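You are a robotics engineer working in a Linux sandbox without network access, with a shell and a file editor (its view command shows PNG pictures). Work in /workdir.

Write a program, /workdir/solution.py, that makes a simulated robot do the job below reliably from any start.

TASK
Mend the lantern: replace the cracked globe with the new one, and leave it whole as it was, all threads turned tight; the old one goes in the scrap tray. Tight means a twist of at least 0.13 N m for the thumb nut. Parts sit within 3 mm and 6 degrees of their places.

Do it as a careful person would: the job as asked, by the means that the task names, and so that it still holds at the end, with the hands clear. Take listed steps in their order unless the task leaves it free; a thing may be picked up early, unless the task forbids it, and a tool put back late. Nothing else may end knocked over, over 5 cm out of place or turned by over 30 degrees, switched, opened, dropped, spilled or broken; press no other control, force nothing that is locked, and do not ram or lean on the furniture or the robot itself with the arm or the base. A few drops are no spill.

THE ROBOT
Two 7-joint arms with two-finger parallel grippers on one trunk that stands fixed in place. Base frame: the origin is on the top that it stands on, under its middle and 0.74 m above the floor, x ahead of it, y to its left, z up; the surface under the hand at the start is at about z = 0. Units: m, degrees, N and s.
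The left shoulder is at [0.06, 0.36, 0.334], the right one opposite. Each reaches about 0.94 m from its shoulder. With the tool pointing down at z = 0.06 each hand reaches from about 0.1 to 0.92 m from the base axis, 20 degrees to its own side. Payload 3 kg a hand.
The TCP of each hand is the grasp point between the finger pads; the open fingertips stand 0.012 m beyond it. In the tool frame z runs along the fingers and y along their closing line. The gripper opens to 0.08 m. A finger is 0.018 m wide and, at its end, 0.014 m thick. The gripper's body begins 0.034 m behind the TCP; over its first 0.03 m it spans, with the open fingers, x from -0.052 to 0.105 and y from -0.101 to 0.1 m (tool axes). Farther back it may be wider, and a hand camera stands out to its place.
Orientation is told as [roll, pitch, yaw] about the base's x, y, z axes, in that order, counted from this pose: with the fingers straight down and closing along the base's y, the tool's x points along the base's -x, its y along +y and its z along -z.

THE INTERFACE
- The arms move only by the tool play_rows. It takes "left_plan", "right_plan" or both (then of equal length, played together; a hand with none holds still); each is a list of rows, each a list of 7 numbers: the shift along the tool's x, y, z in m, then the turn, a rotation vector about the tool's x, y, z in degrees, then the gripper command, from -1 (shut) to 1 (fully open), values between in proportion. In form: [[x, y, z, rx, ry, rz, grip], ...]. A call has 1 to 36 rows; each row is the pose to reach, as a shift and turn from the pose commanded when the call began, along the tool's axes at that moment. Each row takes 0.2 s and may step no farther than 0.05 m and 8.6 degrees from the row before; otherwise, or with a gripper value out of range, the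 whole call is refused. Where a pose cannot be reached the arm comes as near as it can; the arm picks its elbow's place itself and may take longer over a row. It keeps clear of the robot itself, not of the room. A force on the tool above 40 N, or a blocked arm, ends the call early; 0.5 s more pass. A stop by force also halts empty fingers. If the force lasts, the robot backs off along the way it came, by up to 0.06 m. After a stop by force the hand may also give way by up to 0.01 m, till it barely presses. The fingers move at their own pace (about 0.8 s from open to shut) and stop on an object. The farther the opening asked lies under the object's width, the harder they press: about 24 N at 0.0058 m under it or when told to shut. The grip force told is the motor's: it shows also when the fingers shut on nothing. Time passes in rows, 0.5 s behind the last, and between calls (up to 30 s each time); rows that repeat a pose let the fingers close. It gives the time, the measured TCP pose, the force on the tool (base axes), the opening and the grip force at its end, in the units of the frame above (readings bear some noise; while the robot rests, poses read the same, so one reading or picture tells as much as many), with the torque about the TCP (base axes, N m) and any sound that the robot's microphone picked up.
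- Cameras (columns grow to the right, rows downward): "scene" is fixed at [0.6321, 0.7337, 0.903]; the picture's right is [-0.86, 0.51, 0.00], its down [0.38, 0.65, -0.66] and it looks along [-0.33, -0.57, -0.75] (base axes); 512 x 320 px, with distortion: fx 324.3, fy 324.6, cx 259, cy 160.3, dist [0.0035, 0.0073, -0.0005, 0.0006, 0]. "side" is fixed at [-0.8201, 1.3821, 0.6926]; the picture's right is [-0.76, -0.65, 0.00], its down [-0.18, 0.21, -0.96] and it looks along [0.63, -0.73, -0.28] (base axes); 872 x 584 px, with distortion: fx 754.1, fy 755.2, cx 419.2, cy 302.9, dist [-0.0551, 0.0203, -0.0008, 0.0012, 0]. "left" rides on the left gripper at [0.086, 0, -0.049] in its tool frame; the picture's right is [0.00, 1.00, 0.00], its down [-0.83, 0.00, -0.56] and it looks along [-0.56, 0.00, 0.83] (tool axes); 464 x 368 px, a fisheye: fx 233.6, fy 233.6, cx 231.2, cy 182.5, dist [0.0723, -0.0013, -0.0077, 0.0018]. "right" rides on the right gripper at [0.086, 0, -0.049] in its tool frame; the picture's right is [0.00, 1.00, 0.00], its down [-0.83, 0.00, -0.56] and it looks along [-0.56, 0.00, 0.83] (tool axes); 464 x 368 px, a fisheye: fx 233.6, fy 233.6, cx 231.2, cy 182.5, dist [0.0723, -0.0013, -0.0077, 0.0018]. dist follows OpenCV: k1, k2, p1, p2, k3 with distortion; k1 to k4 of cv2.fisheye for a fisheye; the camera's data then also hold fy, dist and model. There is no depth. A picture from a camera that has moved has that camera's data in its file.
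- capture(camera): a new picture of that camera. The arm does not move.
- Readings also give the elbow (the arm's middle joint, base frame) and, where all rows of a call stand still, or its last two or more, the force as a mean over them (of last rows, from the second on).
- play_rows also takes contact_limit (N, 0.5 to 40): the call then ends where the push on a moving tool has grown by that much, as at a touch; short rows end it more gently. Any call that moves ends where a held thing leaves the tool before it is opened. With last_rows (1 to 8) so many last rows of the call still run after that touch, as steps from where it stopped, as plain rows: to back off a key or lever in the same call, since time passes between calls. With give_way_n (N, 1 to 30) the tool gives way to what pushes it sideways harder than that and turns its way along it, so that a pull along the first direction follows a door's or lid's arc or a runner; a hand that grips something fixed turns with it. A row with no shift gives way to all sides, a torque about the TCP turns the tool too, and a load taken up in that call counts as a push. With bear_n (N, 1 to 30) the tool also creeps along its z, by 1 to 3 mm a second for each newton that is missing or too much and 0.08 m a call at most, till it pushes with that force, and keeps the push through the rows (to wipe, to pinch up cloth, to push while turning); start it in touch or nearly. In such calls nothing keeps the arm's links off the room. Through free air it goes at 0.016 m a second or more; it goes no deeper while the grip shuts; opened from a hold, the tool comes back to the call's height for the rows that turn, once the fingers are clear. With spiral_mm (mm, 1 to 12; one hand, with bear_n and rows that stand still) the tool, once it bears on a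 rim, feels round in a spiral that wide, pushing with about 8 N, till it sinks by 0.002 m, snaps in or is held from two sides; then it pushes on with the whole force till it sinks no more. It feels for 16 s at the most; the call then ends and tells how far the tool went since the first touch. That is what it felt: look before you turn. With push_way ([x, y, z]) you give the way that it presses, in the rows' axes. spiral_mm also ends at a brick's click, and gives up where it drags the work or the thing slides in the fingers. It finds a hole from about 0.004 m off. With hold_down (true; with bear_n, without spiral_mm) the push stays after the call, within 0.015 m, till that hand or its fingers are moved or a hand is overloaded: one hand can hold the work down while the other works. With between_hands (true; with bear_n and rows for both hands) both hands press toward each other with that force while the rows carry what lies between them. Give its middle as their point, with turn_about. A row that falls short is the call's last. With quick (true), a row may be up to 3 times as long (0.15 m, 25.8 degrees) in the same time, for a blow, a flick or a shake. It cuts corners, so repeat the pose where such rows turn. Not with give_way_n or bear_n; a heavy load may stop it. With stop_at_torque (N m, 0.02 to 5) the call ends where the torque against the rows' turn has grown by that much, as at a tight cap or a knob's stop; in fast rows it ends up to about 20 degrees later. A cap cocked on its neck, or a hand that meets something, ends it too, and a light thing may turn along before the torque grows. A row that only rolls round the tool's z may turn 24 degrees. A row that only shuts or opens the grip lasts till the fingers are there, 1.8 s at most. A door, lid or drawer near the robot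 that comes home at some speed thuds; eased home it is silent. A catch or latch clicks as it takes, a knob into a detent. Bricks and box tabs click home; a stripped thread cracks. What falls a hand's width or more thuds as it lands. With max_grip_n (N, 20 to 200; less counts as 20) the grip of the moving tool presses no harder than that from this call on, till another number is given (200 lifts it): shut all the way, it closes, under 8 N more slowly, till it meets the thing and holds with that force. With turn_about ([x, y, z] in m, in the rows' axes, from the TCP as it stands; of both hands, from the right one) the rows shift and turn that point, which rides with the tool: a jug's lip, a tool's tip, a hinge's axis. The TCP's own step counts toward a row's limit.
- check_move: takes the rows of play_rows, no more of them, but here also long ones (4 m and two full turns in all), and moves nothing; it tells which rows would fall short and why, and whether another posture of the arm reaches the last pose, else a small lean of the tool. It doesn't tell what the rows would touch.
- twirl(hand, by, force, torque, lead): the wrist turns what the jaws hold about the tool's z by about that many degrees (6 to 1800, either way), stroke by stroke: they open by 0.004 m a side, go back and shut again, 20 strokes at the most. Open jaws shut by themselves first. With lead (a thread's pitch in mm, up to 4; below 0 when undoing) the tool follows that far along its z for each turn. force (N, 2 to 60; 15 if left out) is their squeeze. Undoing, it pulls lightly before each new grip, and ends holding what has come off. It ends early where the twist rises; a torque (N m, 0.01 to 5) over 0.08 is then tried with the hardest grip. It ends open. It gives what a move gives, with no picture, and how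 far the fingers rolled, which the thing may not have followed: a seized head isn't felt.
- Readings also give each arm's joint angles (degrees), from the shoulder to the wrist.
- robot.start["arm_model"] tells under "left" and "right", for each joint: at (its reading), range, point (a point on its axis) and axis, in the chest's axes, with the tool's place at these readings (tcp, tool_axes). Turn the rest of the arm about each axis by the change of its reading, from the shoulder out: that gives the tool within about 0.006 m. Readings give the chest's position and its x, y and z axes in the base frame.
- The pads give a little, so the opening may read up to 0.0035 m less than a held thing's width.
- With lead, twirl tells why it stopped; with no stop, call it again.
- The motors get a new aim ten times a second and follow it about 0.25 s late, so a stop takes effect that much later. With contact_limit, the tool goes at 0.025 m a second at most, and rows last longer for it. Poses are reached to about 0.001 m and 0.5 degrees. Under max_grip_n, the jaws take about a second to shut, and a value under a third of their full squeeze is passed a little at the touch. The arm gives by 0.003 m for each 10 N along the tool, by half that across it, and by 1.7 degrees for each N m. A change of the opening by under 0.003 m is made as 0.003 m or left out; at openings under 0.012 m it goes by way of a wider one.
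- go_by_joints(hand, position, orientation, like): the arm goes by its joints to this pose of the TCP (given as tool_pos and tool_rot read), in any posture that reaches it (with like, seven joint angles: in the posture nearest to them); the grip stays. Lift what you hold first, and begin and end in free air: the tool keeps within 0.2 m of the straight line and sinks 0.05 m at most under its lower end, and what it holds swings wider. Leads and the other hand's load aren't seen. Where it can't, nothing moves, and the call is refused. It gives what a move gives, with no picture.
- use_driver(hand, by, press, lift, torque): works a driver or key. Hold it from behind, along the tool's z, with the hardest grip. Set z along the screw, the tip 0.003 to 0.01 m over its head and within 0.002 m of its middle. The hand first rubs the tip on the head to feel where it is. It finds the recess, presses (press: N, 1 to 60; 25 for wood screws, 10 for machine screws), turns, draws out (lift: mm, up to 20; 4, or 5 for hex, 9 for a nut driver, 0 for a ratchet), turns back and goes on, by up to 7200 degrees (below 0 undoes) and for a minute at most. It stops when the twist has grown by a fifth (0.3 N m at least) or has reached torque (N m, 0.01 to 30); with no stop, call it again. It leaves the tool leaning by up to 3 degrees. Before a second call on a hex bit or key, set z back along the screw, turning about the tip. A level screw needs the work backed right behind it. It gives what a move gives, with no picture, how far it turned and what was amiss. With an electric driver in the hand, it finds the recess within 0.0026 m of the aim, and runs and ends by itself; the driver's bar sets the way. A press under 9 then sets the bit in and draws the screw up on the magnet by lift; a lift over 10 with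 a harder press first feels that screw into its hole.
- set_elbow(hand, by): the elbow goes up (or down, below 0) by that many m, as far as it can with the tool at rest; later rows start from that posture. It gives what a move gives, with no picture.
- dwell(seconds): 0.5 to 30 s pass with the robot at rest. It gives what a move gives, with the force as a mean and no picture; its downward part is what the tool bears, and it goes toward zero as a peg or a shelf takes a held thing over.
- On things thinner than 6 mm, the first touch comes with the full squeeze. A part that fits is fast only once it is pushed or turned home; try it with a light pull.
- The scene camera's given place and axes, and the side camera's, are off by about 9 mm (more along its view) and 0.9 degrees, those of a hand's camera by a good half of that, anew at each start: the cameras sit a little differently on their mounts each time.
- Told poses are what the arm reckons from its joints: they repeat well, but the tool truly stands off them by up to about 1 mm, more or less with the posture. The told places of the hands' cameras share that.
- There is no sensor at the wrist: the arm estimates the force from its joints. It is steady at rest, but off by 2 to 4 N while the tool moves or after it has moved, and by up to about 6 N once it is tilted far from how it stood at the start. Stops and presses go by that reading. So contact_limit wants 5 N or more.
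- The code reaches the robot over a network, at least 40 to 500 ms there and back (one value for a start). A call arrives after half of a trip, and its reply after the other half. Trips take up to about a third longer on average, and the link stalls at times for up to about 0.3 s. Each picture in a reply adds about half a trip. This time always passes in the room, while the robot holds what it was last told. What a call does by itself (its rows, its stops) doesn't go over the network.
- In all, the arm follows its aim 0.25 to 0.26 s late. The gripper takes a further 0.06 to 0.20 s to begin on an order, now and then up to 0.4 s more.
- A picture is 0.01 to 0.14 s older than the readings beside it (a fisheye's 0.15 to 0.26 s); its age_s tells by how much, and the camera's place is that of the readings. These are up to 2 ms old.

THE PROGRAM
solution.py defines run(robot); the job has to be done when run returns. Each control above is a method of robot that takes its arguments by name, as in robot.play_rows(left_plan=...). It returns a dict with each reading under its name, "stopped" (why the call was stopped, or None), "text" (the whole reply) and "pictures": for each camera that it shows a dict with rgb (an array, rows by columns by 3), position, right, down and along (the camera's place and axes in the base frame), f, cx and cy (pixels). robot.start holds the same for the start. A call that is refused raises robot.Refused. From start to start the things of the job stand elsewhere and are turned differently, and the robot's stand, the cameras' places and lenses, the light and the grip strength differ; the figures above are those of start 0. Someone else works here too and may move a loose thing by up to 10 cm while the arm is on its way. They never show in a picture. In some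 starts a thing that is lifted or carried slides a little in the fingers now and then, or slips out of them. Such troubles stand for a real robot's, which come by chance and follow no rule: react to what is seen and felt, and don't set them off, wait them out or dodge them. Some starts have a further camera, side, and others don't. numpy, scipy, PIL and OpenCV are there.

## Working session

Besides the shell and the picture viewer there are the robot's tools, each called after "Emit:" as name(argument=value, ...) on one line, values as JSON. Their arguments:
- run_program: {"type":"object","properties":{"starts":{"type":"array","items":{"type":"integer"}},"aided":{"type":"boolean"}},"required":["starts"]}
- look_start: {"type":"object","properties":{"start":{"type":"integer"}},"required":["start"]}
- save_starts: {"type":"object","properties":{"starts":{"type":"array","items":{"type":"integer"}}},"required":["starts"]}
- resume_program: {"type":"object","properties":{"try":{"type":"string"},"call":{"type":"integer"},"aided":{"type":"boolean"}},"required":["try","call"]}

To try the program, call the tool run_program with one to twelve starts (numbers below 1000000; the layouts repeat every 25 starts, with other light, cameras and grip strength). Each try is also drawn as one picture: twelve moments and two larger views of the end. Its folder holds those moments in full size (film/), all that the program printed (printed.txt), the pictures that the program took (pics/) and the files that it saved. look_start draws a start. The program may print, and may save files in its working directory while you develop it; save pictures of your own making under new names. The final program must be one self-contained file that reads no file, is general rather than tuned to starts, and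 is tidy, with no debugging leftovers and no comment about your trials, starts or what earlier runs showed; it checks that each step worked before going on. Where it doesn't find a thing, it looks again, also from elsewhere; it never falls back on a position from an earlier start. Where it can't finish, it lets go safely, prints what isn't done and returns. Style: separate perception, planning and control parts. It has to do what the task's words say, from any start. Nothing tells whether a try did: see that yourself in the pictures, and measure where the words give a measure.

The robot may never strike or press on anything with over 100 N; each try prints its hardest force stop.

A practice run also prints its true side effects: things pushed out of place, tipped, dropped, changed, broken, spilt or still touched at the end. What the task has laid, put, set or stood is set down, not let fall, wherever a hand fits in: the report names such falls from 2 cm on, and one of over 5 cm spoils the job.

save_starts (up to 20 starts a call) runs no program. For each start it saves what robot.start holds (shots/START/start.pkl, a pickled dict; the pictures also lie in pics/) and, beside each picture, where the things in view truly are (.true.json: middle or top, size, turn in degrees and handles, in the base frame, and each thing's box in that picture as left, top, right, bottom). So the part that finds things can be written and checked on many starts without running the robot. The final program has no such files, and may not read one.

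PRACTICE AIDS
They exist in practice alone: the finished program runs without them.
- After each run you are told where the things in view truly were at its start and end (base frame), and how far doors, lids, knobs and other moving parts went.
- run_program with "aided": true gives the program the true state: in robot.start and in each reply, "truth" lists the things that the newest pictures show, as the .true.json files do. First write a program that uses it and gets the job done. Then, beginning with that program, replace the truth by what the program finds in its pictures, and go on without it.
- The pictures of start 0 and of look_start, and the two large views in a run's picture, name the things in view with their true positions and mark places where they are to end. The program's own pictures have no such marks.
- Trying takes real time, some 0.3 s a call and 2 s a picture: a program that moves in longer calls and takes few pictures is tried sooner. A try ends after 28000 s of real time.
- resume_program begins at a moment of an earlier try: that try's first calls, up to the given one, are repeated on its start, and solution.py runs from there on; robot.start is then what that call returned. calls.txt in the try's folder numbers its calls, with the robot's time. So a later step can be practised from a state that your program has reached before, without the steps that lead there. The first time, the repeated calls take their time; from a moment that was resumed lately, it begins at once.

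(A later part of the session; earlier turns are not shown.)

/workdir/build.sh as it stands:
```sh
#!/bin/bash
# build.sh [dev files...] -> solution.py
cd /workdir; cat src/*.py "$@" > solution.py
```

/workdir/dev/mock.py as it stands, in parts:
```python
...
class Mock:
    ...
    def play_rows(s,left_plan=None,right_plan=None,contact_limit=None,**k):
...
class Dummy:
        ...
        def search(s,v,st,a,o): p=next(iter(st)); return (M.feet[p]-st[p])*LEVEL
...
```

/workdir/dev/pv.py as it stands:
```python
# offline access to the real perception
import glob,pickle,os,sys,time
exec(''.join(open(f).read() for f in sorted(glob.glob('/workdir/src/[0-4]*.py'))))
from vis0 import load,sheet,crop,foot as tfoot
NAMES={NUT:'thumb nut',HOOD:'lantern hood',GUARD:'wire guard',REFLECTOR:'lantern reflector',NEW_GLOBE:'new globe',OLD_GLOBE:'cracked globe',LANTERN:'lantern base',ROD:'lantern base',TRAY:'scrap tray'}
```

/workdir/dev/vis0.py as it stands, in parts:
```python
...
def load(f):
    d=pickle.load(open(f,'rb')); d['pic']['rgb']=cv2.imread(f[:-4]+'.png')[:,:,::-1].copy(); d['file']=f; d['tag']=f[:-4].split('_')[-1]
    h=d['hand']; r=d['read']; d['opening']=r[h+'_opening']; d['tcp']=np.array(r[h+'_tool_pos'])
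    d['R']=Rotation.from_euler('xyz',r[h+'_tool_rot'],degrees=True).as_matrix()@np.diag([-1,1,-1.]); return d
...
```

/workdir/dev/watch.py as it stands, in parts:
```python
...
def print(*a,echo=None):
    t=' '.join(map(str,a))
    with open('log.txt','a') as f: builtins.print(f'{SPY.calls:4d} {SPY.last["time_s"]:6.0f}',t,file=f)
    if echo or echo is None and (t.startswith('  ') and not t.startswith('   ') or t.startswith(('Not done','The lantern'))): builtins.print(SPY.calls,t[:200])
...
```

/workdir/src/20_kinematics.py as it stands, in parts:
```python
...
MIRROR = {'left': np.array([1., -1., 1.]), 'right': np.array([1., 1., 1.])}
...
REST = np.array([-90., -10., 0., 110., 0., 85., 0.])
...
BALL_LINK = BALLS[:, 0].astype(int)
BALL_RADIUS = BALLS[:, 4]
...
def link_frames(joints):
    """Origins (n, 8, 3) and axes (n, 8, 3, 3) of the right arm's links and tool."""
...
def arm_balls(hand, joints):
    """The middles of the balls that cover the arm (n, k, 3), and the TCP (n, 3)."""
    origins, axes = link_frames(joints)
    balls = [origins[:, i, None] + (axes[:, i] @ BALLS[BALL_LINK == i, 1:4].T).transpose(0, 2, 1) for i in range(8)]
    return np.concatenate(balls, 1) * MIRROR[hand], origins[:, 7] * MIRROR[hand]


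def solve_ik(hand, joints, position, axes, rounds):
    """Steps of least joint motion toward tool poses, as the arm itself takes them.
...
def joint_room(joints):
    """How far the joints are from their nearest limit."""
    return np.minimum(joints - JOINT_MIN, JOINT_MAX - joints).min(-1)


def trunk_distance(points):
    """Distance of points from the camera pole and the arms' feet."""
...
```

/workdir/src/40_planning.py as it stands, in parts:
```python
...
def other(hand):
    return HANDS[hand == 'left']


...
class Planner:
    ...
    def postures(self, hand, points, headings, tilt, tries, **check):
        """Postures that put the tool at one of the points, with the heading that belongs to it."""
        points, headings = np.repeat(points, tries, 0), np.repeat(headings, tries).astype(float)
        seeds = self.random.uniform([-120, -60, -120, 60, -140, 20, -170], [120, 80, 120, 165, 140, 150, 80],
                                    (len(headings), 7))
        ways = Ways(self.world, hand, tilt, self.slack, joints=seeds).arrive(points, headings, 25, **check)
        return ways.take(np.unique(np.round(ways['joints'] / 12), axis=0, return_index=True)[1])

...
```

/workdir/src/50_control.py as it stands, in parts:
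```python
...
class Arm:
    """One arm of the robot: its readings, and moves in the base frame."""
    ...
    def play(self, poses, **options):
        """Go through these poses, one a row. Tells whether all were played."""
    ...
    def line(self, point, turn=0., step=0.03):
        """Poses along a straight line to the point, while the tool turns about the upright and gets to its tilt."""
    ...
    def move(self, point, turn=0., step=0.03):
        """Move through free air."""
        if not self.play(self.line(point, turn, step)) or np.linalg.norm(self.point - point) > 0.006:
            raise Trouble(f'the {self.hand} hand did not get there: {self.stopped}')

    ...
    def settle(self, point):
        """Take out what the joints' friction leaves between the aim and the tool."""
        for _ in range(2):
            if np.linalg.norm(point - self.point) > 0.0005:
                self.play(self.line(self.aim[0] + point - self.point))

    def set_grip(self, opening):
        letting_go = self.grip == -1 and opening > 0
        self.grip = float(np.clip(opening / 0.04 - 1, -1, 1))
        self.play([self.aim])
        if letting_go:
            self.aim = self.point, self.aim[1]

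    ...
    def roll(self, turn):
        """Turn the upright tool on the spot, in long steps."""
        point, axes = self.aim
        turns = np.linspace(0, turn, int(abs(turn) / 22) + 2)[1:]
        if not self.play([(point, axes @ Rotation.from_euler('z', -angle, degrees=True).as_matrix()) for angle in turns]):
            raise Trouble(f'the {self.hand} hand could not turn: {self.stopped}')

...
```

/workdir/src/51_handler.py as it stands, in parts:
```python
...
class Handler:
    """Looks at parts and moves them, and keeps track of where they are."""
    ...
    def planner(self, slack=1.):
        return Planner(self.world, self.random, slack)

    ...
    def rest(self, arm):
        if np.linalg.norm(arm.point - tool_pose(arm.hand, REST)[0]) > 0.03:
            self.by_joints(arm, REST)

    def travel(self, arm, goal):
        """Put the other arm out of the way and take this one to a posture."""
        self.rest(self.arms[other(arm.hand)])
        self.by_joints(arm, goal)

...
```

View /workdir/pics/m.png

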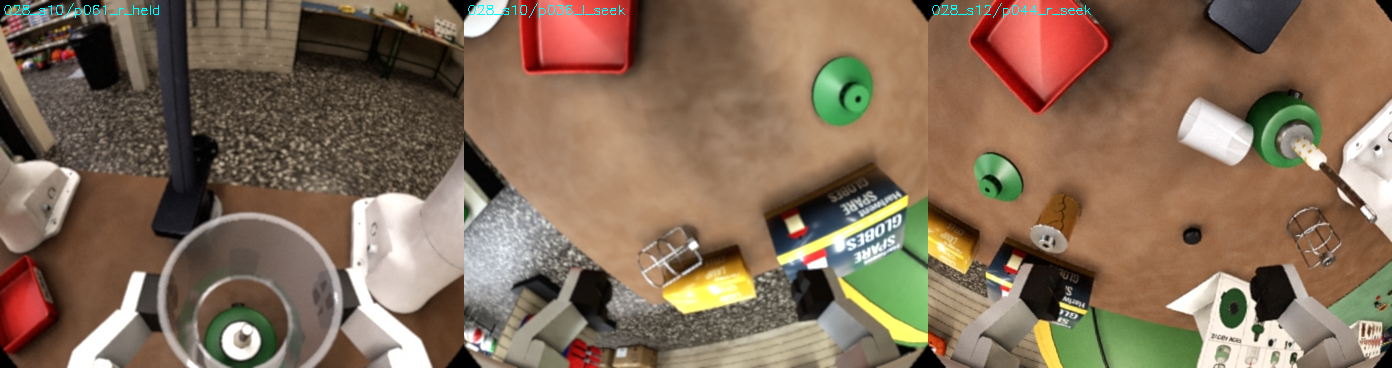

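```bash
cd /workdir; for s in 0 14 2 5 7 10 11 12; do echo == $s; grep -e 'find.*_stroke' runs/028_start$s/log.txt | sed -n '6,12p' | sed 's/.*err//' | tr '\n' ' '; echo; grep -e 'stroke ' runs/028_start$s/log.txt | grep -v find | sed -n '1,18p' | awk '{printf "%s:%s ", $4,$11}'; echo; done; grep -n -B6 -A2 'did not get there: None' runs/028_start5/log.txt runs/028_start7/log.txt | cut -c1-200; sed -n '200,208p' runs/028_start5/calls.txt | cut -c1-250
```

```text
== 0
 [-1.5, 1.1]  [-1.5, 1.2]  [-1.2, 0.3]  [-1.4, 1.0]  [-1.8, 0.2]  [-1.5, 0.4]  [-1.8, 1.2] 
20:-122.0 20:-122.0 20:-122.0 20:-122.0 180:-122.0 180:-118.0 180:-114.0 180:-114.0 180:-113.0 180:-112.0 180:-111.0 180:-110.0 180:-110.0 180:-110.0 180:-106.0 180:-104.0 170:-104.0 -180:-105.0 
== 14
 [-0.9, 0.2]  [-0.8, 0.2]  [-1.3, 0.4]  [-1.4, 0.9]  [-1.1, 0.8]  [-0.9, 0.7]  [-1.7, 0.7] 
20:-94.0 20:-86.0 20:-86.0 20:-86.0 180:-86.0 180:-83.0 180:-79.0 180:-79.0 180:-77.0 180:-70.0 180:-68.0 180:-65.0 180:-64.0 180:-63.0 180:-62.0 180:-58.0 170:-58.0 
== 2
 [0.2, -0.5]  [0.5, -1.1]  [-0.0, -1.4]  [0.6, -1.2]  [0.5, -1.3]  [-0.4, 0.1]  [-0.5, 0.1] 
20:-147.0 20:-147.0 20:-147.0 20:-147.0 180:-147.0 180:-147.0 180:-146.0 180:-146.0 180:-146.0 180:-146.0 180:-146.0 180:-146.0 180:-146.0 180:-146.0 180:-146.0 180:-145.0 170:-145.0 
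== 5
 [-1.9, 0.2]  [-0.9, 0.9]  [-1.3, 0.3]  [-1.5, -0.0]  [-1.1, 0.3]  [-0.3, 0.7]  [-0.8, -0.1] 
20:-98.0 20:-98.0 20:-98.0 20:-97.0 130:-97.0 130:-96.0 130:-96.0 130:-92.0 130:-92.0 130:-91.0 130:-91.0 130:-91.0 130:-90.0 130:-90.0 130:-90.0 130:-90.0 130:-90.0 130:-90.0 
== 7
 [1.0, 1.2]  [0.9, 1.5]  [0.6, 1.5]  [0.8, 0.4]  [0.9, 0.5]  [0.8, 0.3]  [1.0, 0.1] 
20:-24.0 20:-24.0 20:-24.0 20:-24.0 90:-24.0 90:-23.0 90:-23.0 90:-23.0 90:-23.0 90:-23.0 90:-23.0 90:-23.0 90:-23.0 90:-23.0 90:-22.0 90:-22.0 90:-22.0 90:-22.0 
== 10
 [-0.1, -1.7]  [0.2, -1.0]  [-0.6, -1.7]  [-0.8, -1.5]  [0.2, -0.9]  [0.2, -0.8]  [-0.0, -1.1] 
20:-152.0 20:-150.0 20:-150.0 20:-150.0 180:-149.0 180:-148.0 180:-148.0 180:-148.0 180:-147.0 180:-147.0 180:-147.0 180:-146.0 180:-146.0 180:-146.0 180:-145.0 180:-145.0 170:-145.0 
== 11
 [-0.3, 0.4]  [-0.3, 0.0]  [-0.7, 0.3]  [-0.3, 0.0]  [-0.7, 0.2]  [-0.1, 0.0]  [-0.1, 0.0] 
20:-65.0 20:-67.0 20:-67.0 20:-67.0 180:-67.0 180:-67.0 180:-67.0 180:-67.0 180:-67.0 180:-67.0 180:-67.0 180:-67.0 180:-67.0 180:-67.0 180:-66.0 180:-66.0 170:-66.0 
== 12
 [1.3, -1.3]  [1.5, -1.3]  [1.5, -0.3]  [0.9, -0.5]  [1.1, -0.4]  [1.3, -0.4]  [0.7, -0.5] 
20:-134.0 20:-134.0 20:-134.0 20:-134.0 180:-134.0 180:-133.0 180:-133.0 180:-133.0 180:-133.0 180:-133.0 180:-133.0 180:-133.0 180:-133.0 180:-132.0 180:-132.0 180:-132.0 170:-132.0 
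runs/028_start5/log.txt-44- 187    313       stroke 130 undone 1900 twist 0.05 before: base -90.0 nut -30.0 rel 60.0 z 0.192
runs/028_start5/log.txt-45- 189    316       find p028_r_stroke lantern 7 shift [-0.2, -0.1, 0.2] q 0.58 top 0.54 err [-1.3, 0.1]
runs/028_start5/log.txt-46- 195    326       stroke 130 undone 2030 twist 0.2 before: base -90.0 nut 98.0 rel 188.0 z 0.193
runs/028_start5/log.txt-47- 197    328       find p029_r_stroke lantern 7 shift [0.1, -0.5, 0.2] q 0.57 top 0.56 err [-1.2, -0.3]
runs/028_start5/log.txt-48- 203    337       stroke 130 undone 2160 twist 0.05 before: base -90.0 nut -134.0 rel 316.0 z 0.193
runs/028_start5/log.txt-49- 205    339       find p030_r_stroke lantern 7 shift [0.1, 0.8, -0.1] q 0.56 top 0.51 err [-1.0, 0.5]
runs/028_start5/log.txt:50: 206    341   the right hand did not get there: None
runs/028_start5/log.txt-51- 208    344 undo the thumb nut
runs/028_start5/log.txt-52- 208    344      right tilt 0 hd 15.0 goal False merit 5.2
--
runs/028_start7/log.txt-330- 944   1400       [truth] p142_l_stroke tray off [-17.9, 9.3, 0.0] tilt 0
runs/028_start7/log.txt-331- 944   1400       find p142_l_stroke lantern 7 shift [2.7, -0.8, 0.4] q 0.63 top 0.53 err [1.2, 1.3]
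runs/028_start7/log.txt-332- 950   1409       stroke -8 undone -168 twist 0.14 before: base -34.0 nut -78.0 rel 316.0 z 0.186
runs/028_start7/log.txt-333- 951   1409       [truth] p143_l_stroke tray off [-17.9, 9.3, 0.0] tilt 0
runs/028_start7/log.txt-334- 951   1409       find p143_l_stroke lantern 7 shift [0.2, -0.1, 0.4] q 0.63 top 0.54 err [1.3, 1.1]
runs/028_start7/log.txt-335- 958   1418       stroke -8 undone -176 twist 0.17 before: base -35.0 nut -85.0 rel 310.0 z 0.186
runs/028_start7/log.txt:336: 960   1421   the left hand did not get there: None
runs/028_start7/log.txt-337- 965   1430 The lantern is mended.
200 332.1 s play_rows
201 333.4 s play_rows
202 335.4 s play_rows
203 336.6 s play_rows
204 338.6 s play_rows
205 339.2 s capture
206 341.2 s play_rows
207 342.6 s play_rows
208 343.6 s play_rows
```

```bash
cd /workdir; python3 - <<'E'
import pickle,glob
for f in ['runs/028_start5/p029_r_stroke','runs/028_start5/p030_r_stroke','runs/028_start5/p031*','runs/028_start7/p143_l_stroke','runs/028_start7/p144*']:
    f=glob.glob(f+'.pkl')[0]; d=pickle.load(open(f,'rb')); h=d['hand']; r=d['read']
    print(f,r['time_s'],r[h+'_tool_pos'],r[h+'_tool_rot'],r[h+'_joint angles'],r[h+'_opening'],r[h+'_contact_force'],d['meta']['feet']['thumb nut'].round(4))
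E
sed -n '955,965p' runs/028_start7/calls.txt; ls runs/028_start5 | grep -v '^p[0-9]'; sed -n '50,62p' runs/028_start5/log.txt | cut -c1-150
```

```text
runs/028_start5/p029_r_stroke.pkl 327.5 [0.2837, 0.3213, 0.193] [-0.2, -0.2, 94.7] [25.9, 67.5, 74.2, 80.1, -64.9, 79.4, 5.9] 0.0469 [0.0, -1.5, -0.5] [0.2817 0.3231 0.183 ]
runs/028_start5/p030_r_stroke.pkl 338.6 [0.2833, 0.321, 0.193] [-0.1, -0.2, 94.7] [25.8, 67.9, 74.7, 80.1, -65.3, 79.7, 5.9] 0.047 [0.6, -0.9, -0.9] [0.2818 0.3227 0.1835]
runs/028_start5/p031_r_look.pkl 349.2 [0.2821, 0.3241, 0.2595] [-0.2, 0.0, -164.8] [26.7, 64.9, 78.9, 75.8, -62.9, 86.1, -96.1] 0.0799 [-0.6, -0.9, -1.4] [0.282  0.3235 0.1835]
runs/028_start7/p143_l_stroke.pkl 1408.6 [0.1648, -0.222, 0.1912] [-0.7, -0.2, -131.9] [-52.2, -27.2, 128.9, 115.9, 28.2, 50.4, -71.0] 0.047 [0.5, 0.4, -1.6] [ 0.1646 -0.2221  0.176 ]
955 1414.8 s play_rows
956 1415.8 s play_rows
957 1416.9 s play_rows
958 1418.5 s play_rows
959 1419.8 s play_rows
960 1420.8 s play_rows
961 1421.7 s play_rows
962 1423.6 s go_by_joints
963 1426.3 s go_by_joints
964 1428.1 s go_by_joints
965 1430.1 s go_by_joints
calls.txt
film
film.png
log.txt
pics
printed.txt
solution.py
 206    341   the right hand did not get there: None
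 208    344 undo the thumb nut
 208    344      right tilt 0 hd 15.0 goal False merit 5.2
 212    349       find p031_r_look lantern 7 shift [-0.2, 0.4, -0.6] q 0.68 top 0.58 err [-1.2, 0.9]
 217    358       find p032_r_stroke lantern 7 shift [0.1, -0.2, 0.1] q 0.62 top 0.55 err [-1.1, 0.7]
 221    365       stroke 110 undone 2270 twist 0.15 before: base -90.0 nut -19.0 rel 71.0 z 0.193
 223    367       find p033_r_stroke lantern 7 shift [-0.3, -0.8, 0.1] q 0.6 top 0.56 err [-1.4, -0.1]
 229    376       stroke 110 undone 2380 twist 0.11 before: base -90.0 nut 86.0 rel 176.0 z 0.193
 231    378       find p034_r_stroke lantern 7 shift [-0.0, 0.5, -0.1] q 0.62 top 0.56 err [-1.4, 0.4]
 236    386       stroke 30 undone 2410 twist 0.01 before: base -90.0 nut 117.0 rel 207.0 z 0.193
 239    388       find p035_r_left lantern 7 shift [-0.5, 0.1, -0.4] q 0.66 top 0.66 err [-1.9, 0.5]
 240    391     undone 2410 base -90.0 nut 117.0 rel 207.0 z 0.193
 240    391 take off the thumb nutTraceback (most recent call last):
  File "<stdin>", line 3, in <module>
IndexError: list index out of range
```

```bash
cd /workdir; python3 - <<'E'
import pickle,glob
for s in (5,7,0):
  print(s,end=': ')
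  for f in sorted(glob.glob(f'runs/028_start{s}/p*_stroke.pkl'))[:44]:
    d=pickle.load(open(f,'rb')); h=d['hand']; r=d['read']; p=r[h+'_tool_pos']; n=d['meta']['feet']['thumb nut']
    print([round((p[i]-n[i]-(i==2)*.0155)*1e3) for i in range(3)],end='')
  print()
E
```

```text
5: [0, 0, 0][0, 0, 0][0, 0, 0][0, 0, 0][1, -1, -4][0, 0, -1][0, 0, -1][1, 0, 0][0, -1, 0][2, -2, -1][1, -2, -1][1, -2, -2][1, -2, -2][1, -2, -3][2, -3, -3][2, -2, -3][2, -3, -4][2, -3, -4][2, -2, -5][2, -2, -6][1, -2, -6][0, 0, 0][0, 0, 0][0, 0, 0][0, 0, 0][0, 0, -1][-1, -1, -1][0, 0, 0][0, 0, 0][1, 0, 0][0, 0, -1][1, 0, -1][0, 0, -1][1, 0, -1][0, 0, -1][0, 0, 0][0, 0, -1][2, -1, -1][2, 0, -2][2, 0, -2][1, 0, -2][1, 0, -3][1, 0, -3][1, 0, -3]
7: [0, 0, 0][-1, 0, -4][-2, 0, -5][0, -1, -1][0, 0, -5][0, 1, -5][-1, 1, -5][-1, 0, -4][0, 0, -5][-1, 0, -4][0, 0, -2][0, 1, -3][0, 1, -3][-1, 0, -2][0, 0, -1][1, 0, -1][-1, 1, -1][1, 0, 0][0, 0, -1][0, 0, -1][0, 0, 0][0, -1, 0][0, 0, -1][0, 1, -1][0, 0, -1][0, 1, 0][0, 0, -1][0, 0, 0][0, 0, 0][0, 1, 0][0, 0, 0][0, 0, -1][0, 0, -1][0, 0, 0][0, 1, -1][1, 1, 0][0, 0, 0][1, 0, 0][0, -1, 0][0, 0, -1][0, 0, -1][0, 1, -1][-1, 0, 0][-1, 0, -1]
0: [0, 0, 0][0, -1, -1][0, -2, 0][0, -2, 0][0, 0, -4][0, 0, -1][-1, 0, 0][-1, 0, -1][0, 0, 0][0, 0, -1][0, 0, -1][0, 0, 0][0, 0, 0][0, -1, -1][1, 1, -1][0, -1, 0][0, 0, 0][0, 0, 0][0, 0, -1][-1, 0, -1][-1, 0, 0][0, 0, -1][0, 0, 0][-1, 0, 0][-1, 0, -1][1, -1, -1][-1, 0, -1][1, 0, 1][0, 0, 0][0, 0, -2][0, -1, 0][1, -1, 0][0, -1, 0][0, -1, 0][0, 0, -4][0, 0, 0][1, -1, -1][1, 0, 0][1, 0, 0]
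```

```bash
cd /workdir; cat > dev/e13.py <<'E'
def run(robot):
    arm=Arm(robot,'right'); arm.grip=.047/.04-1
    P=np.array([.2818,.3229,.1985]); old=arm.call
    def call(c,aim=None,**k):
        r=old(c,aim,**k); print(tag,'asked',aim and ((aim[0]-P)*1e3).round(1),'is',((arm.point-P)*1e3).round(1),r['right_tool_rot'],arm.force,r['text'][:150].replace('\n',' ') if n==0 else ''); return r
    arm.call=call
    print('start',((arm.point-P)*1e3).round(1))
    for n in range(3):
        tag='still'; arm.play([arm.aim])
        tag='move'; arm.play(arm.line(P))
        tag='settle'; arm.settle(P)
        tag='shut'; arm.set_grip(0)
        tag='roll'; arm.roll(130)
        tag='open'; arm.set_grip(.047)
        tag='back'; arm.roll(-130)
E
./build.sh dev/e13.py
```

```text
(no output)
```

Emit:
resume_program(try="runs/028_start5", call=197)

```text
start 5: the program ran to its end; ended at 361 s after 24 calls; force stops 0; side effects: none; picture: runs/029_start5/film.png
truly, at the start (base frame, m): lantern base middle [0.286, 0.316, 0.095], turned -99.0 degrees; new globe middle [0.224, 0.132, 0.035], turned 171.0 degrees; lantern reflector middle [0.286, 0.319, 0.126], turned -99.0 degrees; wire guard middle [0.286, 0.319, 0.101], turned -99.0 degrees; lantern hood middle [0.286, 0.319, 0.158], turned -99.0 degrees; thumb nut middle [0.286, 0.319, 0.186], turned -99.0 degrees; cracked globe middle [0.286, 0.319, 0.087], turned -99.0 degrees; lamp scrap top [0.194, -0.158, 0.004], turned -65.0 degrees; leaflet middle [0.524, 0.435, 0.133], turned -77.0 degrees; spare globes box middle [0.65, 0.0, 0.045], turned -89.0 degrees
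truly, at the end (base frame, m): lantern base middle [0.283, 0.32, 0.095], turned -90.0 degrees; new globe middle [0.224, 0.132, 0.035], turned 171.0 degrees; lantern reflector middle [0.283, 0.323, 0.126], turned -90.0 degrees; wire guard middle [0.283, 0.323, 0.101], turned -89.0 degrees; lantern hood middle [0.283, 0.323, 0.158], turned -89.0 degrees; thumb nut middle [0.283, 0.323, 0.193], turned 133.0 degrees; cracked globe middle [0.283, 0.323, 0.087], turned -90.0 degrees; lamp scrap top [0.194, -0.158, 0.004], turned -65.0 degrees; leaflet middle [0.524, 0.435, 0.133], turned -77.0 degrees
7, -0
settle asked [-0.  0.  0.] is [ 1.7 -1.8 -5.3] [-0.2, -0.2, 95.2] [ 0.9 -1.9  0.2] time_s: 332.2 left_tool_pos: [0.06, 0.8479, 0.4601] left_tool_rot: [0.1, 4.9, 90.0] left_contact_force: [0.6, -0.4, -0.1] left_torque: [0.07, -0.08, -
shut asked [-0.  0.  0.] is [ 1.5 -1.8 -5.4] [-0.1, -0.5, 95.2] [-0.8 -1.1 -1. ] time_s: 333.4 left_tool_pos: [0.0601, 0.8479, 0.4601] left_tool_rot: [0.1, 5.0, 90.0] left_contact_force: [0.6, -0.4, -0.1] left_mean force: [0.64, -0
roll asked [-0.  0.  0.] is [ 2.4 -1.5 -4.8] [-0.5, 0.1, -137.9] [ 0.2  2.2 -1.1] time_s: 335.4 left_tool_pos: [0.0601, 0.8479, 0.46] left_tool_rot: [0.1, 5.0, 90.0] left_contact_force: [0.7, -0.4, -0.1] left_torque: [0.07, -0.06, -
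open asked [ 2.4 -1.5 -4.8] is [ 2.2 -1.8 -5.1] [-0.5, 0.2, -137.9] [-0.3 -0.6 -1. ] time_s: 336.6 left_tool_pos: [0.06, 0.8479, 0.4601] left_tool_rot: [0.1, 4.9, 90.0] left_contact_force: [0.7, -0.4, 0.0] left_mean force: [0.64, -0.47
back asked [ 2.2 -1.8 -5.1] is [ 2.5 -1.9 -5. ] [-0.2, -0.2, 95.0] [ 0.8 -1.  -0.7] time_s: 338.6 left_tool_pos: [0.06, 0.8479, 0.4601] left_tool_rot: [0.1, 4.9, 90.0] left_contact_force: [0.7, -0.5, -0.1] left_torque: [0.07, -0.08, -
still asked [ 2.5 -1.9 -5. ] is [ 2.4 -1.8 -5.1] [-0.2, -0.2, 95.4] [ 0.1 -1.5 -1.2] 
move asked [0. 0. 0.] is [ 2.4 -1.8 -5. ] [-0.2, -0.2, 95.4] [ 0.1 -1.3 -1.2] 
settle asked [-2.4  1.8  5. ] is [ 2.4 -1.8 -5.1] [-0.2, -0.2, 95.4] [ 0.2 -1.5 -1.3] 
settle asked [0. 0. 0.] is [ 2.4 -1.8 -5.1] [-0.2, -0.2, 95.4] [ 0.1 -1.5 -1.2] 
shut asked [0. 0. 0.] is [ 1.7 -1.5 -5. ] [-0.2, -0.2, 95.4] [-2.3 -1.9 -0.3] 
roll asked [0. 0. 0.] is [ 2.  -1.1 -4.5] [-0.3, 0.3, -137.7] [0.4 4.  0.1] 
open asked [ 2.  -1.1 -4.5] is [ 2.2 -1.2 -5.5] [-0.3, 0.2, -137.9] [ 0.6 -0.1 -0.5] 
back asked [ 2.2 -1.2 -5.5] is [ 2.4 -1.9 -5.8] [-0.1, -0.3, 95.0] [-0.8 -0.1  0.2] 
still asked [ 2.4 -1.9 -5.8] is [ 2.3 -2.  -5.5] [0.0, -0.3, 95.3] [-0.4 -1.1  0.6] 
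move asked [0. 0. 0.] is [ 2.3 -2.  -5.4] [0.0, -0.3, 95.3] [-0.4 -1.3  0.6] 
settle asked [0. 0. 0.] is [ 2.3 -2.  -5.4] [0.0, -0.3, 95.3] [-0.4 -1.2  0.7] 
settle asked [0. 0. 0.] is [ 2.3 -2.  -5.4] [0.0, -0.3, 95.3] [-0.4 -1.3  0.7] 
shut asked [ 2.3 -2.  -5.4] is [ 2.1 -1.9 -5.5] [0.0, -0.3, 95.3] [-0.1 -0.7  0.6] 
roll asked [ 2.3 -2.  -5.4] is [ 2.4 -0.9 -5. ] [-0.5, 0.4, -137.9] [-0.4  2.4 -0.5] 
open asked [ 2.4 -0.9 -5. ] is [ 2.1 -1.9 -4.6] [-0.5, 0.4, -137.9] [-0.6 -1.3  1.1] 
back asked [ 2.1 -1.9 -4.6] is [ 2.1 -1.4 -4.7] [-0.1, -0.3, 94.8] [ 0.9 -0.7  0.8]
```

```bash
cd /workdir; cat > dev/e13.py <<'E'
def run(robot):
    arm=Arm(robot,'right'); arm.grip=g=.047/.04-1
    print(arm.point,arm.joints)
    for row in ([0,0,-.005],[0,0,-.02],[.005,0,0],[0,.005,0]):
        print(row,robot.check_move(right_plan=[row+[0,0,0,g]])['text'][:300])
    for rows in ([[0,0,-.005]],[[0,0,0]],[[0,0,-.005]]*3,[[0,0,-.02]]):
        r=robot.play_rows(right_plan=[row+[0,0,0,g] for row in rows]); print(rows[0],r['right_tool_pos'],r['right_joint angles'],r['right_elbow'],[l for l in r['text'].split('\n') if not l.startswith(('left_','right_','chest','time'))])
E
./build.sh dev/e13.py
```

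```text
(no output)
```

Emit:
resume_program(try="runs/028_start5", call=197)

```text
start 5: the program ran to its end; ended at 334 s after 8 calls; force stops 0; side effects: none; picture: runs/030_start5/film.png
truly, at the start (base frame, m): lantern base middle [0.286, 0.316, 0.095], turned -99.0 degrees; new globe middle [0.224, 0.132, 0.035], turned 171.0 degrees; lantern reflector middle [0.286, 0.319, 0.126], turned -99.0 degrees; wire guard middle [0.286, 0.319, 0.101], turned -99.0 degrees; lantern hood middle [0.286, 0.319, 0.158], turned -99.0 degrees; thumb nut middle [0.286, 0.319, 0.186], turned -99.0 degrees; cracked globe middle [0.286, 0.319, 0.087], turned -99.0 degrees; lamp scrap top [0.194, -0.158, 0.004], turned -65.0 degrees; leaflet middle [0.524, 0.435, 0.133], turned -77.0 degrees; spare globes box middle [0.65, 0.0, 0.045], turned -89.0 degrees
truly, at the end (base frame, m): lantern base middle [0.283, 0.32, 0.095], turned -90.0 degrees; new globe middle [0.224, 0.132, 0.035], turned 171.0 degrees; lantern reflector middle [0.282, 0.323, 0.126], turned -89.0 degrees; wire guard middle [0.283, 0.322, 0.101], turned -89.0 degrees; lantern hood middle [0.283, 0.323, 0.158], turned -89.0 degrees; thumb nut middle [0.283, 0.323, 0.193], turned 98.0 degrees; cracked globe middle [0.282, 0.323, 0.087], turned -90.0 degrees; lamp scrap top [0.194, -0.158, 0.004], turned -65.0 degrees; leaflet middle [0.524, 0.435, 0.133], turned -77.0 degrees
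[0.2836 0.3211 0.1932] [ 25.9  67.5  74.3  80.1 -65.   79.5   5.4]
[0, 0, -0.005] right hand would fall short: row 1 (row 1: the arm would meet the other arm; short by 0.005 m and 0.0 degrees; no clear posture reaches the last pose from here; it does with the tool turned by [-1.0, 15.0, 0.0] degrees about the base axes)
[0, 0, -0.02] right hand would fall short: row 1 (row 1: the arm would meet the other arm; short by 0.02 m and 0.0 degrees; no clear posture reaches the last pose from here; it does with the tool turned by [-1.0, 15.0, 0.0] degrees about the base axes)
[0.005, 0, 0] every row is in reach
[0, 0.005, 0] right hand would fall short: row 1 (row 1: the arm would meet the other arm; short by 0.005 m and 0.0 degrees; no clear posture reaches the last pose from here; it does with the tool turned by [-1.0, 15.0, 0.0] degrees about the base axes)
[0, 0, -0.005] [0.2835, 0.3211, 0.1932] [25.9, 67.5, 74.3, 80.1, -65.0, 79.4, 5.4] [0.296, -0.1569, 0.4342] ['right hand out of reach, approached as far as the arm can: row 1 (row 1: the arm would meet the other arm; short by 0.005 m and 0.0 degrees)', "right joints allow a turn about the tool's z of: [0.0, -120.0]"]
[0, 0, 0] [0.2835, 0.3211, 0.1932] [25.9, 67.5, 74.3, 80.1, -65.0, 79.4, 5.4] [0.296, -0.1569, 0.4342] ["right joints allow a turn about the tool's z of: [0.0, -120.0]"]
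[0, 0, -0.005] [0.2835, 0.3211, 0.1932] [25.9, 67.5, 74.3, 80.1, -65.0, 79.4, 5.4] [0.296, -0.1569, 0.4342] ['right hand out of reach, approached as far as the arm can: row 1 (row 1: the arm would meet the other arm; short by 0.005 m and 0.0 degrees)', "right joints allow a turn about the tool's z of: [0.0, -120.0]"]
[0, 0, -0.02] [0.2835, 0.3211, 0.1932] [25.9, 67.5, 74.3, 80.1, -65.0, 79.4, 5.4] [0.296, -0.1569, 0.4342] ['right hand out of reach, approached as far as the arm can: row 1 (row 1: the arm would meet the other arm; short by 0.02 m and 0.0 degrees)', "right joints allow a turn about the tool's z of: [0.0, -120.0]"]
```

```bash
cd /workdir/dev; cat > g1.py <<'E'
from pv import *
def gaps(hand,q,idle=REST):
    a=arm_balls(hand,q)[0][0]; b=arm_balls(other(hand),idle)[0][0]
    G=np.linalg.norm(a[:,None]-b[None],axis=2)-BALL_RADIUS[:,None]-BALL_RADIUS[None]
    out=[]
    for k in np.argsort(G.ravel())[:4]:
        i,j=np.unravel_index(k,G.shape); out.append((int(i),int(BALL_LINK[i]),int(j),round(G[i,j],3)))
    o,_=link_frames(q); print(out,'trunk',(trunk_distance(a[4:])-BALL_RADIUS[4:]).min().round(3)); print((o[0]*MIRROR[hand]).round(3).tolist())
gaps('right',[25.9,67.5,74.3,80.1,-65,79.5,5.4])
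gaps('left',[-52.2,-27.2,128.9,115.9,28.2,50.4,-71.0])
E
python3 g1.py; sed -n 1,64p col.py | grep -n -i -e other -e margin | head; cd ..; grep -l 'would meet' runs/*/printed.txt
```

```text
[(42, 7, 4, np.float64(0.008)), (41, 7, 4, np.float64(0.023)), (40, 7, 4, np.float64(0.035)), (30, 6, 4, np.float64(0.041))] trunk 0.072
[[0.06, -0.36, 0.334], [0.06, -0.36, 0.334], [0.323, -0.232, 0.455], [0.296, -0.157, 0.434], [0.299, 0.234, 0.4], [0.299, 0.234, 0.4], [0.283, 0.32, 0.4], [0.284, 0.321, 0.193]]
[(30, 6, 4, np.float64(0.029)), (31, 6, 4, np.float64(0.033)), (29, 5, 6, np.float64(0.038)), (29, 5, 4, np.float64(0.038))] trunk 0.046
[[0.06, 0.36, 0.334], [0.06, 0.36, 0.334], [-0.029, 0.246, 0.615], [-0.006, 0.17, 0.591], [0.124, -0.146, 0.399], [0.124, -0.146, 0.399], [0.167, -0.223, 0.398], [0.165, -0.222, 0.191]]
15:def clear(h,r,cyl=(),other=None):
24:    if other is not None:
25:        d=np.minimum(d,(np.linalg.norm(S[:,:,None]-other,axis=3)-rad[:,None]-rad).min((1,2)))
32:    r,e=ik(h,np.array(p),R,rng.uniform(LO,HI,(n,7)),margin=8); r=r[e<1e-3]
38:    i=sc.argmax(); print('posture',r[i].round(),'clear',c[i].round(3),'margin',m[i].round())
runs/030_start5/printed.txt
```

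```bash
cd /workdir; cat > dev/e14.py <<'E'
import pickle
def run(robot):
    H=Handler(robot); rng=np.random.default_rng(1); out=[]
    for arm in H.arms.values(): arm.move(np.append(arm.point[:2],.48))
    arm=H.arms['right']; H.rest(H.arms['left'])
    for place in ((.35,.15,.42),(.35,-.1,.42)):
      for hd,tilt in ((0,0),(90,0),(180,0),(270,0),(130,75),(180,75),(230,75)):
        ways=H.planner().postures('right',[np.array(place)],[hd],tilt,200)
        for k in rng.permutation(len(ways))[:2]:
            try: H.travel(arm,ways['joints'][k])
            except Trouble as t: continue
            for _ in range(8):
                z=rng.uniform(.1,.27); goal=np.array([[.06,.36,z],[.06,.36,z],[0,0,z],[.06,-.36,z]][rng.integers(4) if place[1]<0 else rng.integers(3)]); turn=rng.uniform(-45,45)
                mid=np.r_[np.array(place[:2])+rng.uniform(-.07,.07,2),z]; goal=mid+(goal-mid)*.8
                a=arm.aim; P=arm.line(mid,turn,.05); arm.aim=P[-1]; n=36-len(P); P+=arm.line(goal,0,np.linalg.norm(goal-mid)/(n-.5)); arm.aim=a
                rows=[[*(a[1].T@(p-a[0])),*Rotation.from_matrix(a[1].T@A).as_rotvec(degrees=True),1] for p,A in P]
                out.append(dict(q=arm.joints,P=P,text=robot.check_move(right_plan=np.round(rows,6).tolist())['text']))
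    pickle.dump(out,open('guard.pkl','wb')); print(len(out),out[0]['text'][:500])
E
./build.sh dev/e14.py
```

```text
(no output)
```

Emit:
run_program(starts=[0])

```text
start 0: the program ran to its end; ended at 247 s after 311 calls; force stops 0; side effects: none; picture: runs/031_start0/film.png
truly, at the start (base frame, m): lantern base middle [0.187, -0.039, 0.095], turned -124.0 degrees; new globe middle [0.224, 0.122, 0.035], turned -163.0 degrees; lantern reflector middle [0.189, -0.037, 0.126], turned -124.0 degrees; wire guard middle [0.189, -0.037, 0.101], turned -124.0 degrees; lantern hood middle [0.189, -0.037, 0.158], turned -124.0 degrees; thumb nut middle [0.189, -0.037, 0.186], turned -124.0 degrees; cracked globe middle [0.189, -0.037, 0.087], turned -124.0 degrees; lamp scrap top [0.339, -0.261, 0.004], turned -59.0 degrees; spare globes box middle [0.6, -0.15, 0.045], turned -89.0 degrees; lamp cells box middle [0.6, -0.39, 0.035], turned -92.0 degrees
truly, at the end (base frame, m): lantern base middle [0.187, -0.039, 0.095], turned -124.0 degrees; new globe middle [0.224, 0.122, 0.035], turned -163.0 degrees; lantern reflector middle [0.189, -0.037, 0.126], turned -124.0 degrees; wire guard middle [0.189, -0.037, 0.101], turned -124.0 degrees; lantern hood middle [0.189, -0.037, 0.158], turned -124.0 degrees; thumb nut middle [0.189, -0.037, 0.186], turned -124.0 degrees; cracked globe middle [0.189, -0.037, 0.087], turned -124.0 degrees; lamp scrap top [0.339, -0.261, 0.004], turned -59.0 degrees; scrap tray middle [0.339, -0.261, 0.018], turned -59.0 degrees
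200 right hand would fall short: row 21, 22, 23, 24, 25, 26, 27, 28, 29, 30, 31, 32, 33, 34, 35, 36 (row 21: the arm would meet the other arm; short by 0.009 m and 0.0 degrees; no clear posture reaches the last pose from here)
```

```bash
cd /workdir/dev; cat > g2.py <<'E'
from pv import *
import re,collections
D=pickle.load(open('../runs/031_start0/guard.pkl','rb')); B=arm_balls('left',REST)[0][0]; res=collections.defaultdict(list)
for d in D:
    m=re.search(r'\(row (\d+): ([^;]*); short by ([\d.]+)',d['text']); k=int(m[1])-1 if m else 35; why=m[2] if m else 'none'
    q=d['q'][None]; Q=[]
    for p,A in d['P'][:k+1]: q=solve_ik('right',q,p[None],A[None],4)[0]; Q.append(q[0])
    a=arm_balls('right',np.array(Q[-2:]))[0]
    G=np.linalg.norm(a[:,:,None]-B,axis=3)-BALL_RADIUS[:,None]-BALL_RADIUS; T=(trunk_distance(a)-BALL_RADIUS)[:,4:]
    S=np.linalg.norm(a[:,23:,None]-a[:,None,:9],axis=3)-BALL_RADIUS[23:,None]-BALL_RADIUS[:9]
    i,j=np.unravel_index(G[-1].argmin(),G[-1].shape); u,v=np.unravel_index(S[-1].argmin(),S[-1].shape); f=lambda x:(x*1e3).round().astype(int).tolist()
    res[why].append((f'{f(G.min((1,2)))}@{i}/{j}' if 'other' in why else f'T{f(T.min(1))}@{T[-1].argmin()+4}' if 'trunk' in why or 'body' in why or 'stand' in why else f'o{f(G[-1].min())} T{f(T[-1].min())}@{T[-1].argmin()+4} S{f(S[-1].min())}@{u+23}/{v} j{joint_room(q)[0]:.0f}'))
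for w,l in res.items(): print(w,len(l),' '.join(l[:70]),'\n')
E
python3 g2.py
```

```text
the arm would meet the other arm 58 [13, 3]@33/4 [20, 12]@32/4 [15, 8]@34/4 [10, 2]@32/4 [9, 0]@29/4 [17, 9]@31/4 [20, 12]@34/4 [23, 14]@34/4 [21, 15]@31/4 [22, 14]@34/4 [15, 7]@30/4 [17, 9]@30/4 [17, 8]@34/4 [3, -3]@43/4 [19, 9]@29/4 [17, 7]@42/4 [9, -2]@42/4 [15, 8]@29/4 [6, -3]@43/1 [18, 8]@30/4 [21, 9]@42/4 [-10, -13]@24/6 [16, 8]@42/4 [10, 1]@42/4 [-21, -22]@24/4 [9, 0]@41/1 [21, 12]@41/4 [2, -3]@24/6 [12, 6]@42/4 [17, 9]@29/4 [17, 7]@29/4 [17, 9]@29/4 [18, 9]@29/4 [17, 10]@29/4 [13, 6]@30/4 [18, 7]@28/4 [12, 3]@43/4 [5, -2]@48/0 [2, -9]@32/4 [19, 6]@32/4 [24, 11]@32/6 [206, 210]@30/4 [219, 222]@29/4 [142, 148]@32/4 [13, -3]@43/1 [144, 148]@32/4 [11, -2]@43/1 [8, -8]@41/1 [29, 21]@43/4 [20, 7]@42/4 [3, -11]@41/1 [4, -10]@41/1 [11, -4]@28/6 [-15, -8]@23/4 [11, -1]@49/1 [5, -3]@28/4 [-10, -21]@24/4 [-16, -25]@24/4 

none 61 o195 T33@45 S89@23/4 j16 o156 T-10@48 S86@23/4 j18 o161 T26@45 S117@23/4 j20 o183 T20@24 S183@26/4 j8 o152 T19@24 S191@26/4 j10 o187 T23@24 S134@26/4 j14 o172 T30@24 S177@26/4 j11 o167 T22@24 S169@26/4 j11 o177 T14@33 S162@23/4 j21 o168 T8@33 S146@23/4 j20 o173 T6@46 S93@23/4 j16 o191 T5@33 S70@23/4 j18 o168 T33@33 S77@23/4 j25 o177 T-25@24 S161@26/4 j13 o155 T-21@24 S132@26/4 j17 o190 T14@43 S139@23/4 j18 o182 T24@24 S156@23/4 j21 o197 T-37@24 S152@26/4 j20 o201 T-43@24 S135@26/4 j18 o203 T-25@24 S120@26/4 j17 o233 T28@46 S25@26/4 j0 o220 T45@46 S70@26/4 j8 o203 T2@18 S119@26/4 j18 o516 T73@4 S386@23/8 j0 o190 T-42@17 S154@32/4 j20 o225 T38@46 S61@26/4 j7 o182 T69@46 S157@34/4 j27 o215 T47@46 S102@26/4 j13 o166 T73@4 S187@33/4 j36 o217 T51@33 S96@23/4 j16 o210 T46@45 S115@23/4 j14 o215 T39@45 S85@23/4 j13 o224 T43@45 S102@23/3 j11 o222 T9@33 S14@23/3 j4 o215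 T-1@33 S10@23/3 j6 o229 T-33@24 S121@26/4 j15 o214 T-27@24 S134@26/4 j17 o229 T-32@24 S101@26/4 j12 o217 T-4@43 S143@26/3 j10 o213 T14@43 S149@26/3 j12 o234 T-10@43 S126@23/4 j0 o232 T-2@41 S155@23/4 j11 o226 T26@41 S162@26/3 j14 o229 T22@41 S129@26/3 j10 o35 T-3@17 S269@26/3 j25 o259 T61@46 S75@26/3 j3 o40 T-32@19 S222@28/3 j3 o270 T7@46 S106@26/3 j13 o241 T50@45 S155@26/4 j18 o37 T51@48 S313@26/4 j14 o225 T73@4 S147@32/4 j18 o22 T69@46 S322@26/4 j15 o245 T-8@17 S87@26/3 j12 o180 T20@48 S216@33/3 j0 o44 T4@41 S190@46/4 j24 o200 T42@48 S147@33/4 j29 o187 T48@48 S150@33/4 j34 o391 T45@48 S-20@43/3 j10 o372 T32@48 S-21@43/3 j10 o144 T-11@48 S217@33/0 j44 o78 T24@49 S239@46/0 j48 

the arm would meet the robot's body 56 T[5, -4]@33 T[5, -5]@33 T[9, -2]@33 T[9, -1]@33 T[-57, -48]@21 T[28, 26]@12 T[43, 34]@41 T[-26, -27]@12 T[-69, -74]@18 T[-53, -59]@17 T[-34, -34]@12 T[-68, -70]@19 T[-23, -25]@17 T[-57, -61]@17 T[-32, -37]@17 T[44, 33]@48 T[73, 73]@4 T[73, 73]@4 T[-47, -52]@18 T[-16, -17]@22 T[-38, -46]@23 T[73, 73]@4 T[-15, -24]@18 T[-35, -37]@18 T[1, -8]@33 T[72, 72]@4 T[72, 72]@4 T[72, 72]@4 T[73, 73]@4 T[41, 24]@41 T[72, 72]@4 T[-28, -34]@20 T[-73, -72]@18 T[15, 9]@20 T[-62, -56]@19 T[24, 24]@20 T[17, 14]@12 T[-17, -21]@17 T[39, 29]@48 T[40, 33]@33 T[53, 41]@48 T[49, 38]@33 T[46, 34]@46 T[-18, -18]@12 T[-21, -23]@12 T[28, 30]@11 T[-46, -43]@17 T[28, 29]@41 T[28, 27]@46 T[52, 43]@46 T[44, 33]@46 T[32, 32]@48 T[-9, -9]@48 T[45, 37]@46 T[43, 31]@48 T[45, 31]@49 

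joint 7 at its end (1 is at the shoulder) 1 o175 T73@4 S315@23/8 j0 

joint 5 at its end (1 is at the shoulder) 1 o48 T-46@19 S204@28/4 j0 

the arm is stretched 4 o211 T73@4 S304@46/8 j5 o235 T73@4 S352@46/8 j27 o195 T72@4 S359@47/8 j23 o-20 T15@42 S350@46/8 j20 

joint 4 at its end (1 is at the shoulder) 5 o395 T72@4 S-34@23/3 j0 o442 T72@4 S-48@23/3 j0 o331 T60@20 S24@26/4 j0 o475 T72@4 S55@33/3 j0 o441 T72@4 S64@25/3 j0 

joint 2, 4 at its end (1 is at the shoulder) 5 o400 T72@4 S11@23/3 j0 o436 T72@4 S13@23/3 j0 o367 T72@4 S80@26/4 j0 o430 T72@4 S42@33/3 j0 o480 T72@4 S39@23/3 j0 

joint 2, 7 at its end (1 is at the shoulder) 1 o394 T72@4 S100@23/3 j0 

joint 1, 2, 4 at its end (1 is at the shoulder) 1 o344 T65@6 S37@43/3 j0 

joint 1, 2 at its end (1 is at the shoulder) 5 o326 T55@20 S38@42/3 j0 o106 T73@4 S256@26/3 j0 o223 T73@4 S292@47/3 j0 o106 T73@4 S253@26/3 j0 o232 T73@4 S333@33/3 j0 

joint 1, 4 at its end (1 is at the shoulder) 2 o351 T73@4 S15@42/3 j0 o522 T48@33 S32@33/1 j0 
```

```bash
cd /workdir/dev; cat >> g2.py <<'E'
print('----')
for d in D:
    m=re.search(r'\(row (\d+): ([^;]*); short by ([\d.]+)',d['text']); k=int(m[1])-1 if m else 35; why=m[2] if m else 'none'
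    if 'body' not in why: continue
    q=d['q'][None]; Q=[]
    for p,A in d['P'][:k+1]: q=solve_ik('right',q,p[None],A[None],4)[0]; Q.append(q[0])
    a=arm_balls('right',np.array(Q[-2:]))[0]; T=(trunk_distance(a)-BALL_RADIUS); T[:,:4]=1; i=T[-1].argmin()
    S=np.linalg.norm(a[:,23:,None]-a[:,None,:9],axis=3)-BALL_RADIUS[23:,None]-BALL_RADIUS[:9]; u,v=np.unravel_index(S[-1].argmin(),S[-1].shape)
    if T[-1].min()>.02: print((T.min(1)*1e3).round(),i,a[-1,i].round(2),'self',(S.min((1,2))*1e3).round(),u+23,v,'tcp',d['P'][k][0].round(2),'j',joint_room(q).round(),m[3])
E
python3 g2.py | sed -n '/----/,$p'
```

```text
----
[28. 26.] 12 [-0.04 -0.1   0.51] self [371. 372.] 26 8 tcp [0.22 0.25 0.11] j [24.] 0.011
[43. 34.] 41 [0.13 0.26 0.17] self [340. 346.] 26 4 tcp [0.19 0.21 0.11] j [24.] 0.006
[44. 33.] 48 [0.16 0.32 0.16] self [407. 408.] 23 8 tcp [0.17 0.27 0.16] j [27.] 0.011
[73. 73.] 4 [ 0.13 -0.38  0.33] self [15. 10.] 41 4 tcp [ 0.23 -0.23  0.26] j [0.] 0.005
[73. 73.] 4 [ 0.13 -0.34  0.33] self [-21. -29.] 23 4 tcp [ 0.25 -0.16  0.11] j [1.] 0.01
[73. 73.] 4 [ 0.06 -0.29  0.33] self [6. 2.] 33 4 tcp [ 0.21 -0.21  0.27] j [0.] 0.003
[72. 72.] 4 [-0.01 -0.35  0.33] self [7. 9.] 23 3 tcp [ 0.23 -0.2   0.22] j [0.] 0.012
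[72. 72.] 4 [-0.01 -0.37  0.33] self [-36. -45.] 23 3 tcp [ 0.26 -0.18  0.11] j [1.] 0.013
[72. 72.] 4 [-0.01 -0.38  0.33] self [-31. -39.] 23 3 tcp [ 0.24 -0.15  0.12] j [3.] 0.007
[73. 73.] 4 [ 0.04 -0.29  0.33] self [52. 46.] 43 4 tcp [ 0.22 -0.23  0.27] j [0.] 0.004
[41. 24.] 41 [0.1  0.25 0.17] self [334. 339.] 23 8 tcp [0.16 0.22 0.1 ] j [55.] 0.017
[72. 72.] 4 [-0.01 -0.33  0.33] self [76. 68.] 43 3 tcp [ 0.21 -0.19  0.23] j [0.] 0.008
[24. 24.] 20 [-0.01 -0.08  0.43] self [102. 100.] 26 3 tcp [ 0.24 -0.07  0.15] j [0.] 0.006
[39. 29.] 48 [0.15 0.3  0.1 ] self [396. 399.] 26 8 tcp [0.14 0.25 0.1 ] j [41.] 0.01
[40. 33.] 33 [ 0.18 -0.34  0.24] self [14. 10.] 33 2 tcp [ 0.18 -0.25  0.22] j [8.] 0.01
[53. 41.] 48 [0.14 0.28 0.14] self [371. 375.] 26 8 tcp [0.13 0.23 0.14] j [12.] 0.006
[49. 38.] 33 [ 0.18 -0.3   0.17] self [44. 33.] 33 0 tcp [ 0.19 -0.21  0.15] j [4.] 0.003
[46. 34.] 46 [0.07 0.25 0.16] self [324. 331.] 26 8 tcp [0.11 0.28 0.16] j [9.] 0.007
[28. 30.] 11 [ 0.04 -0.06  0.32] self [383. 387.] 33 8 tcp [0.15 0.24 0.12] j [14.] 0.006
[28. 29.] 41 [0.15 0.28 0.16] self [346. 353.] 43 8 tcp [0.15 0.18 0.15] j [16.] 0.012
[28. 27.] 46 [ 0.12 -0.35  0.24] self [ -6. -15.] 46 1 tcp [ 0.13 -0.31  0.24] j [5.] 0.009
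[52. 43.] 46 [ 0.17 -0.32  0.21] self [12.  3.] 43 3 tcp [ 0.15 -0.28  0.21] j [16.] 0.006
[44. 33.] 46 [ 0.15 -0.29  0.11] self [58. 49.] 46 0 tcp [ 0.14 -0.24  0.11] j [17.] 0.007
[32. 32.] 48 [ 0.08 -0.31  0.24] self [-39. -48.] 43 4 tcp [ 0.13 -0.31  0.25] j [13.] 0.01
[45. 37.] 46 [ 0.16 -0.32  0.15] self [34. 29.] 43 4 tcp [ 0.14 -0.27  0.15] j [17.] 0.005
[43. 31.] 48 [ 0.1  -0.26  0.16] self [23. 15.] 43 4 tcp [ 0.14 -0.29  0.16] j [15.] 0.01
[45. 31.] 49 [0.15 0.29 0.11] self [403. 406.] 33 8 tcp [0.15 0.23 0.1 ] j [32.] 0.006
```

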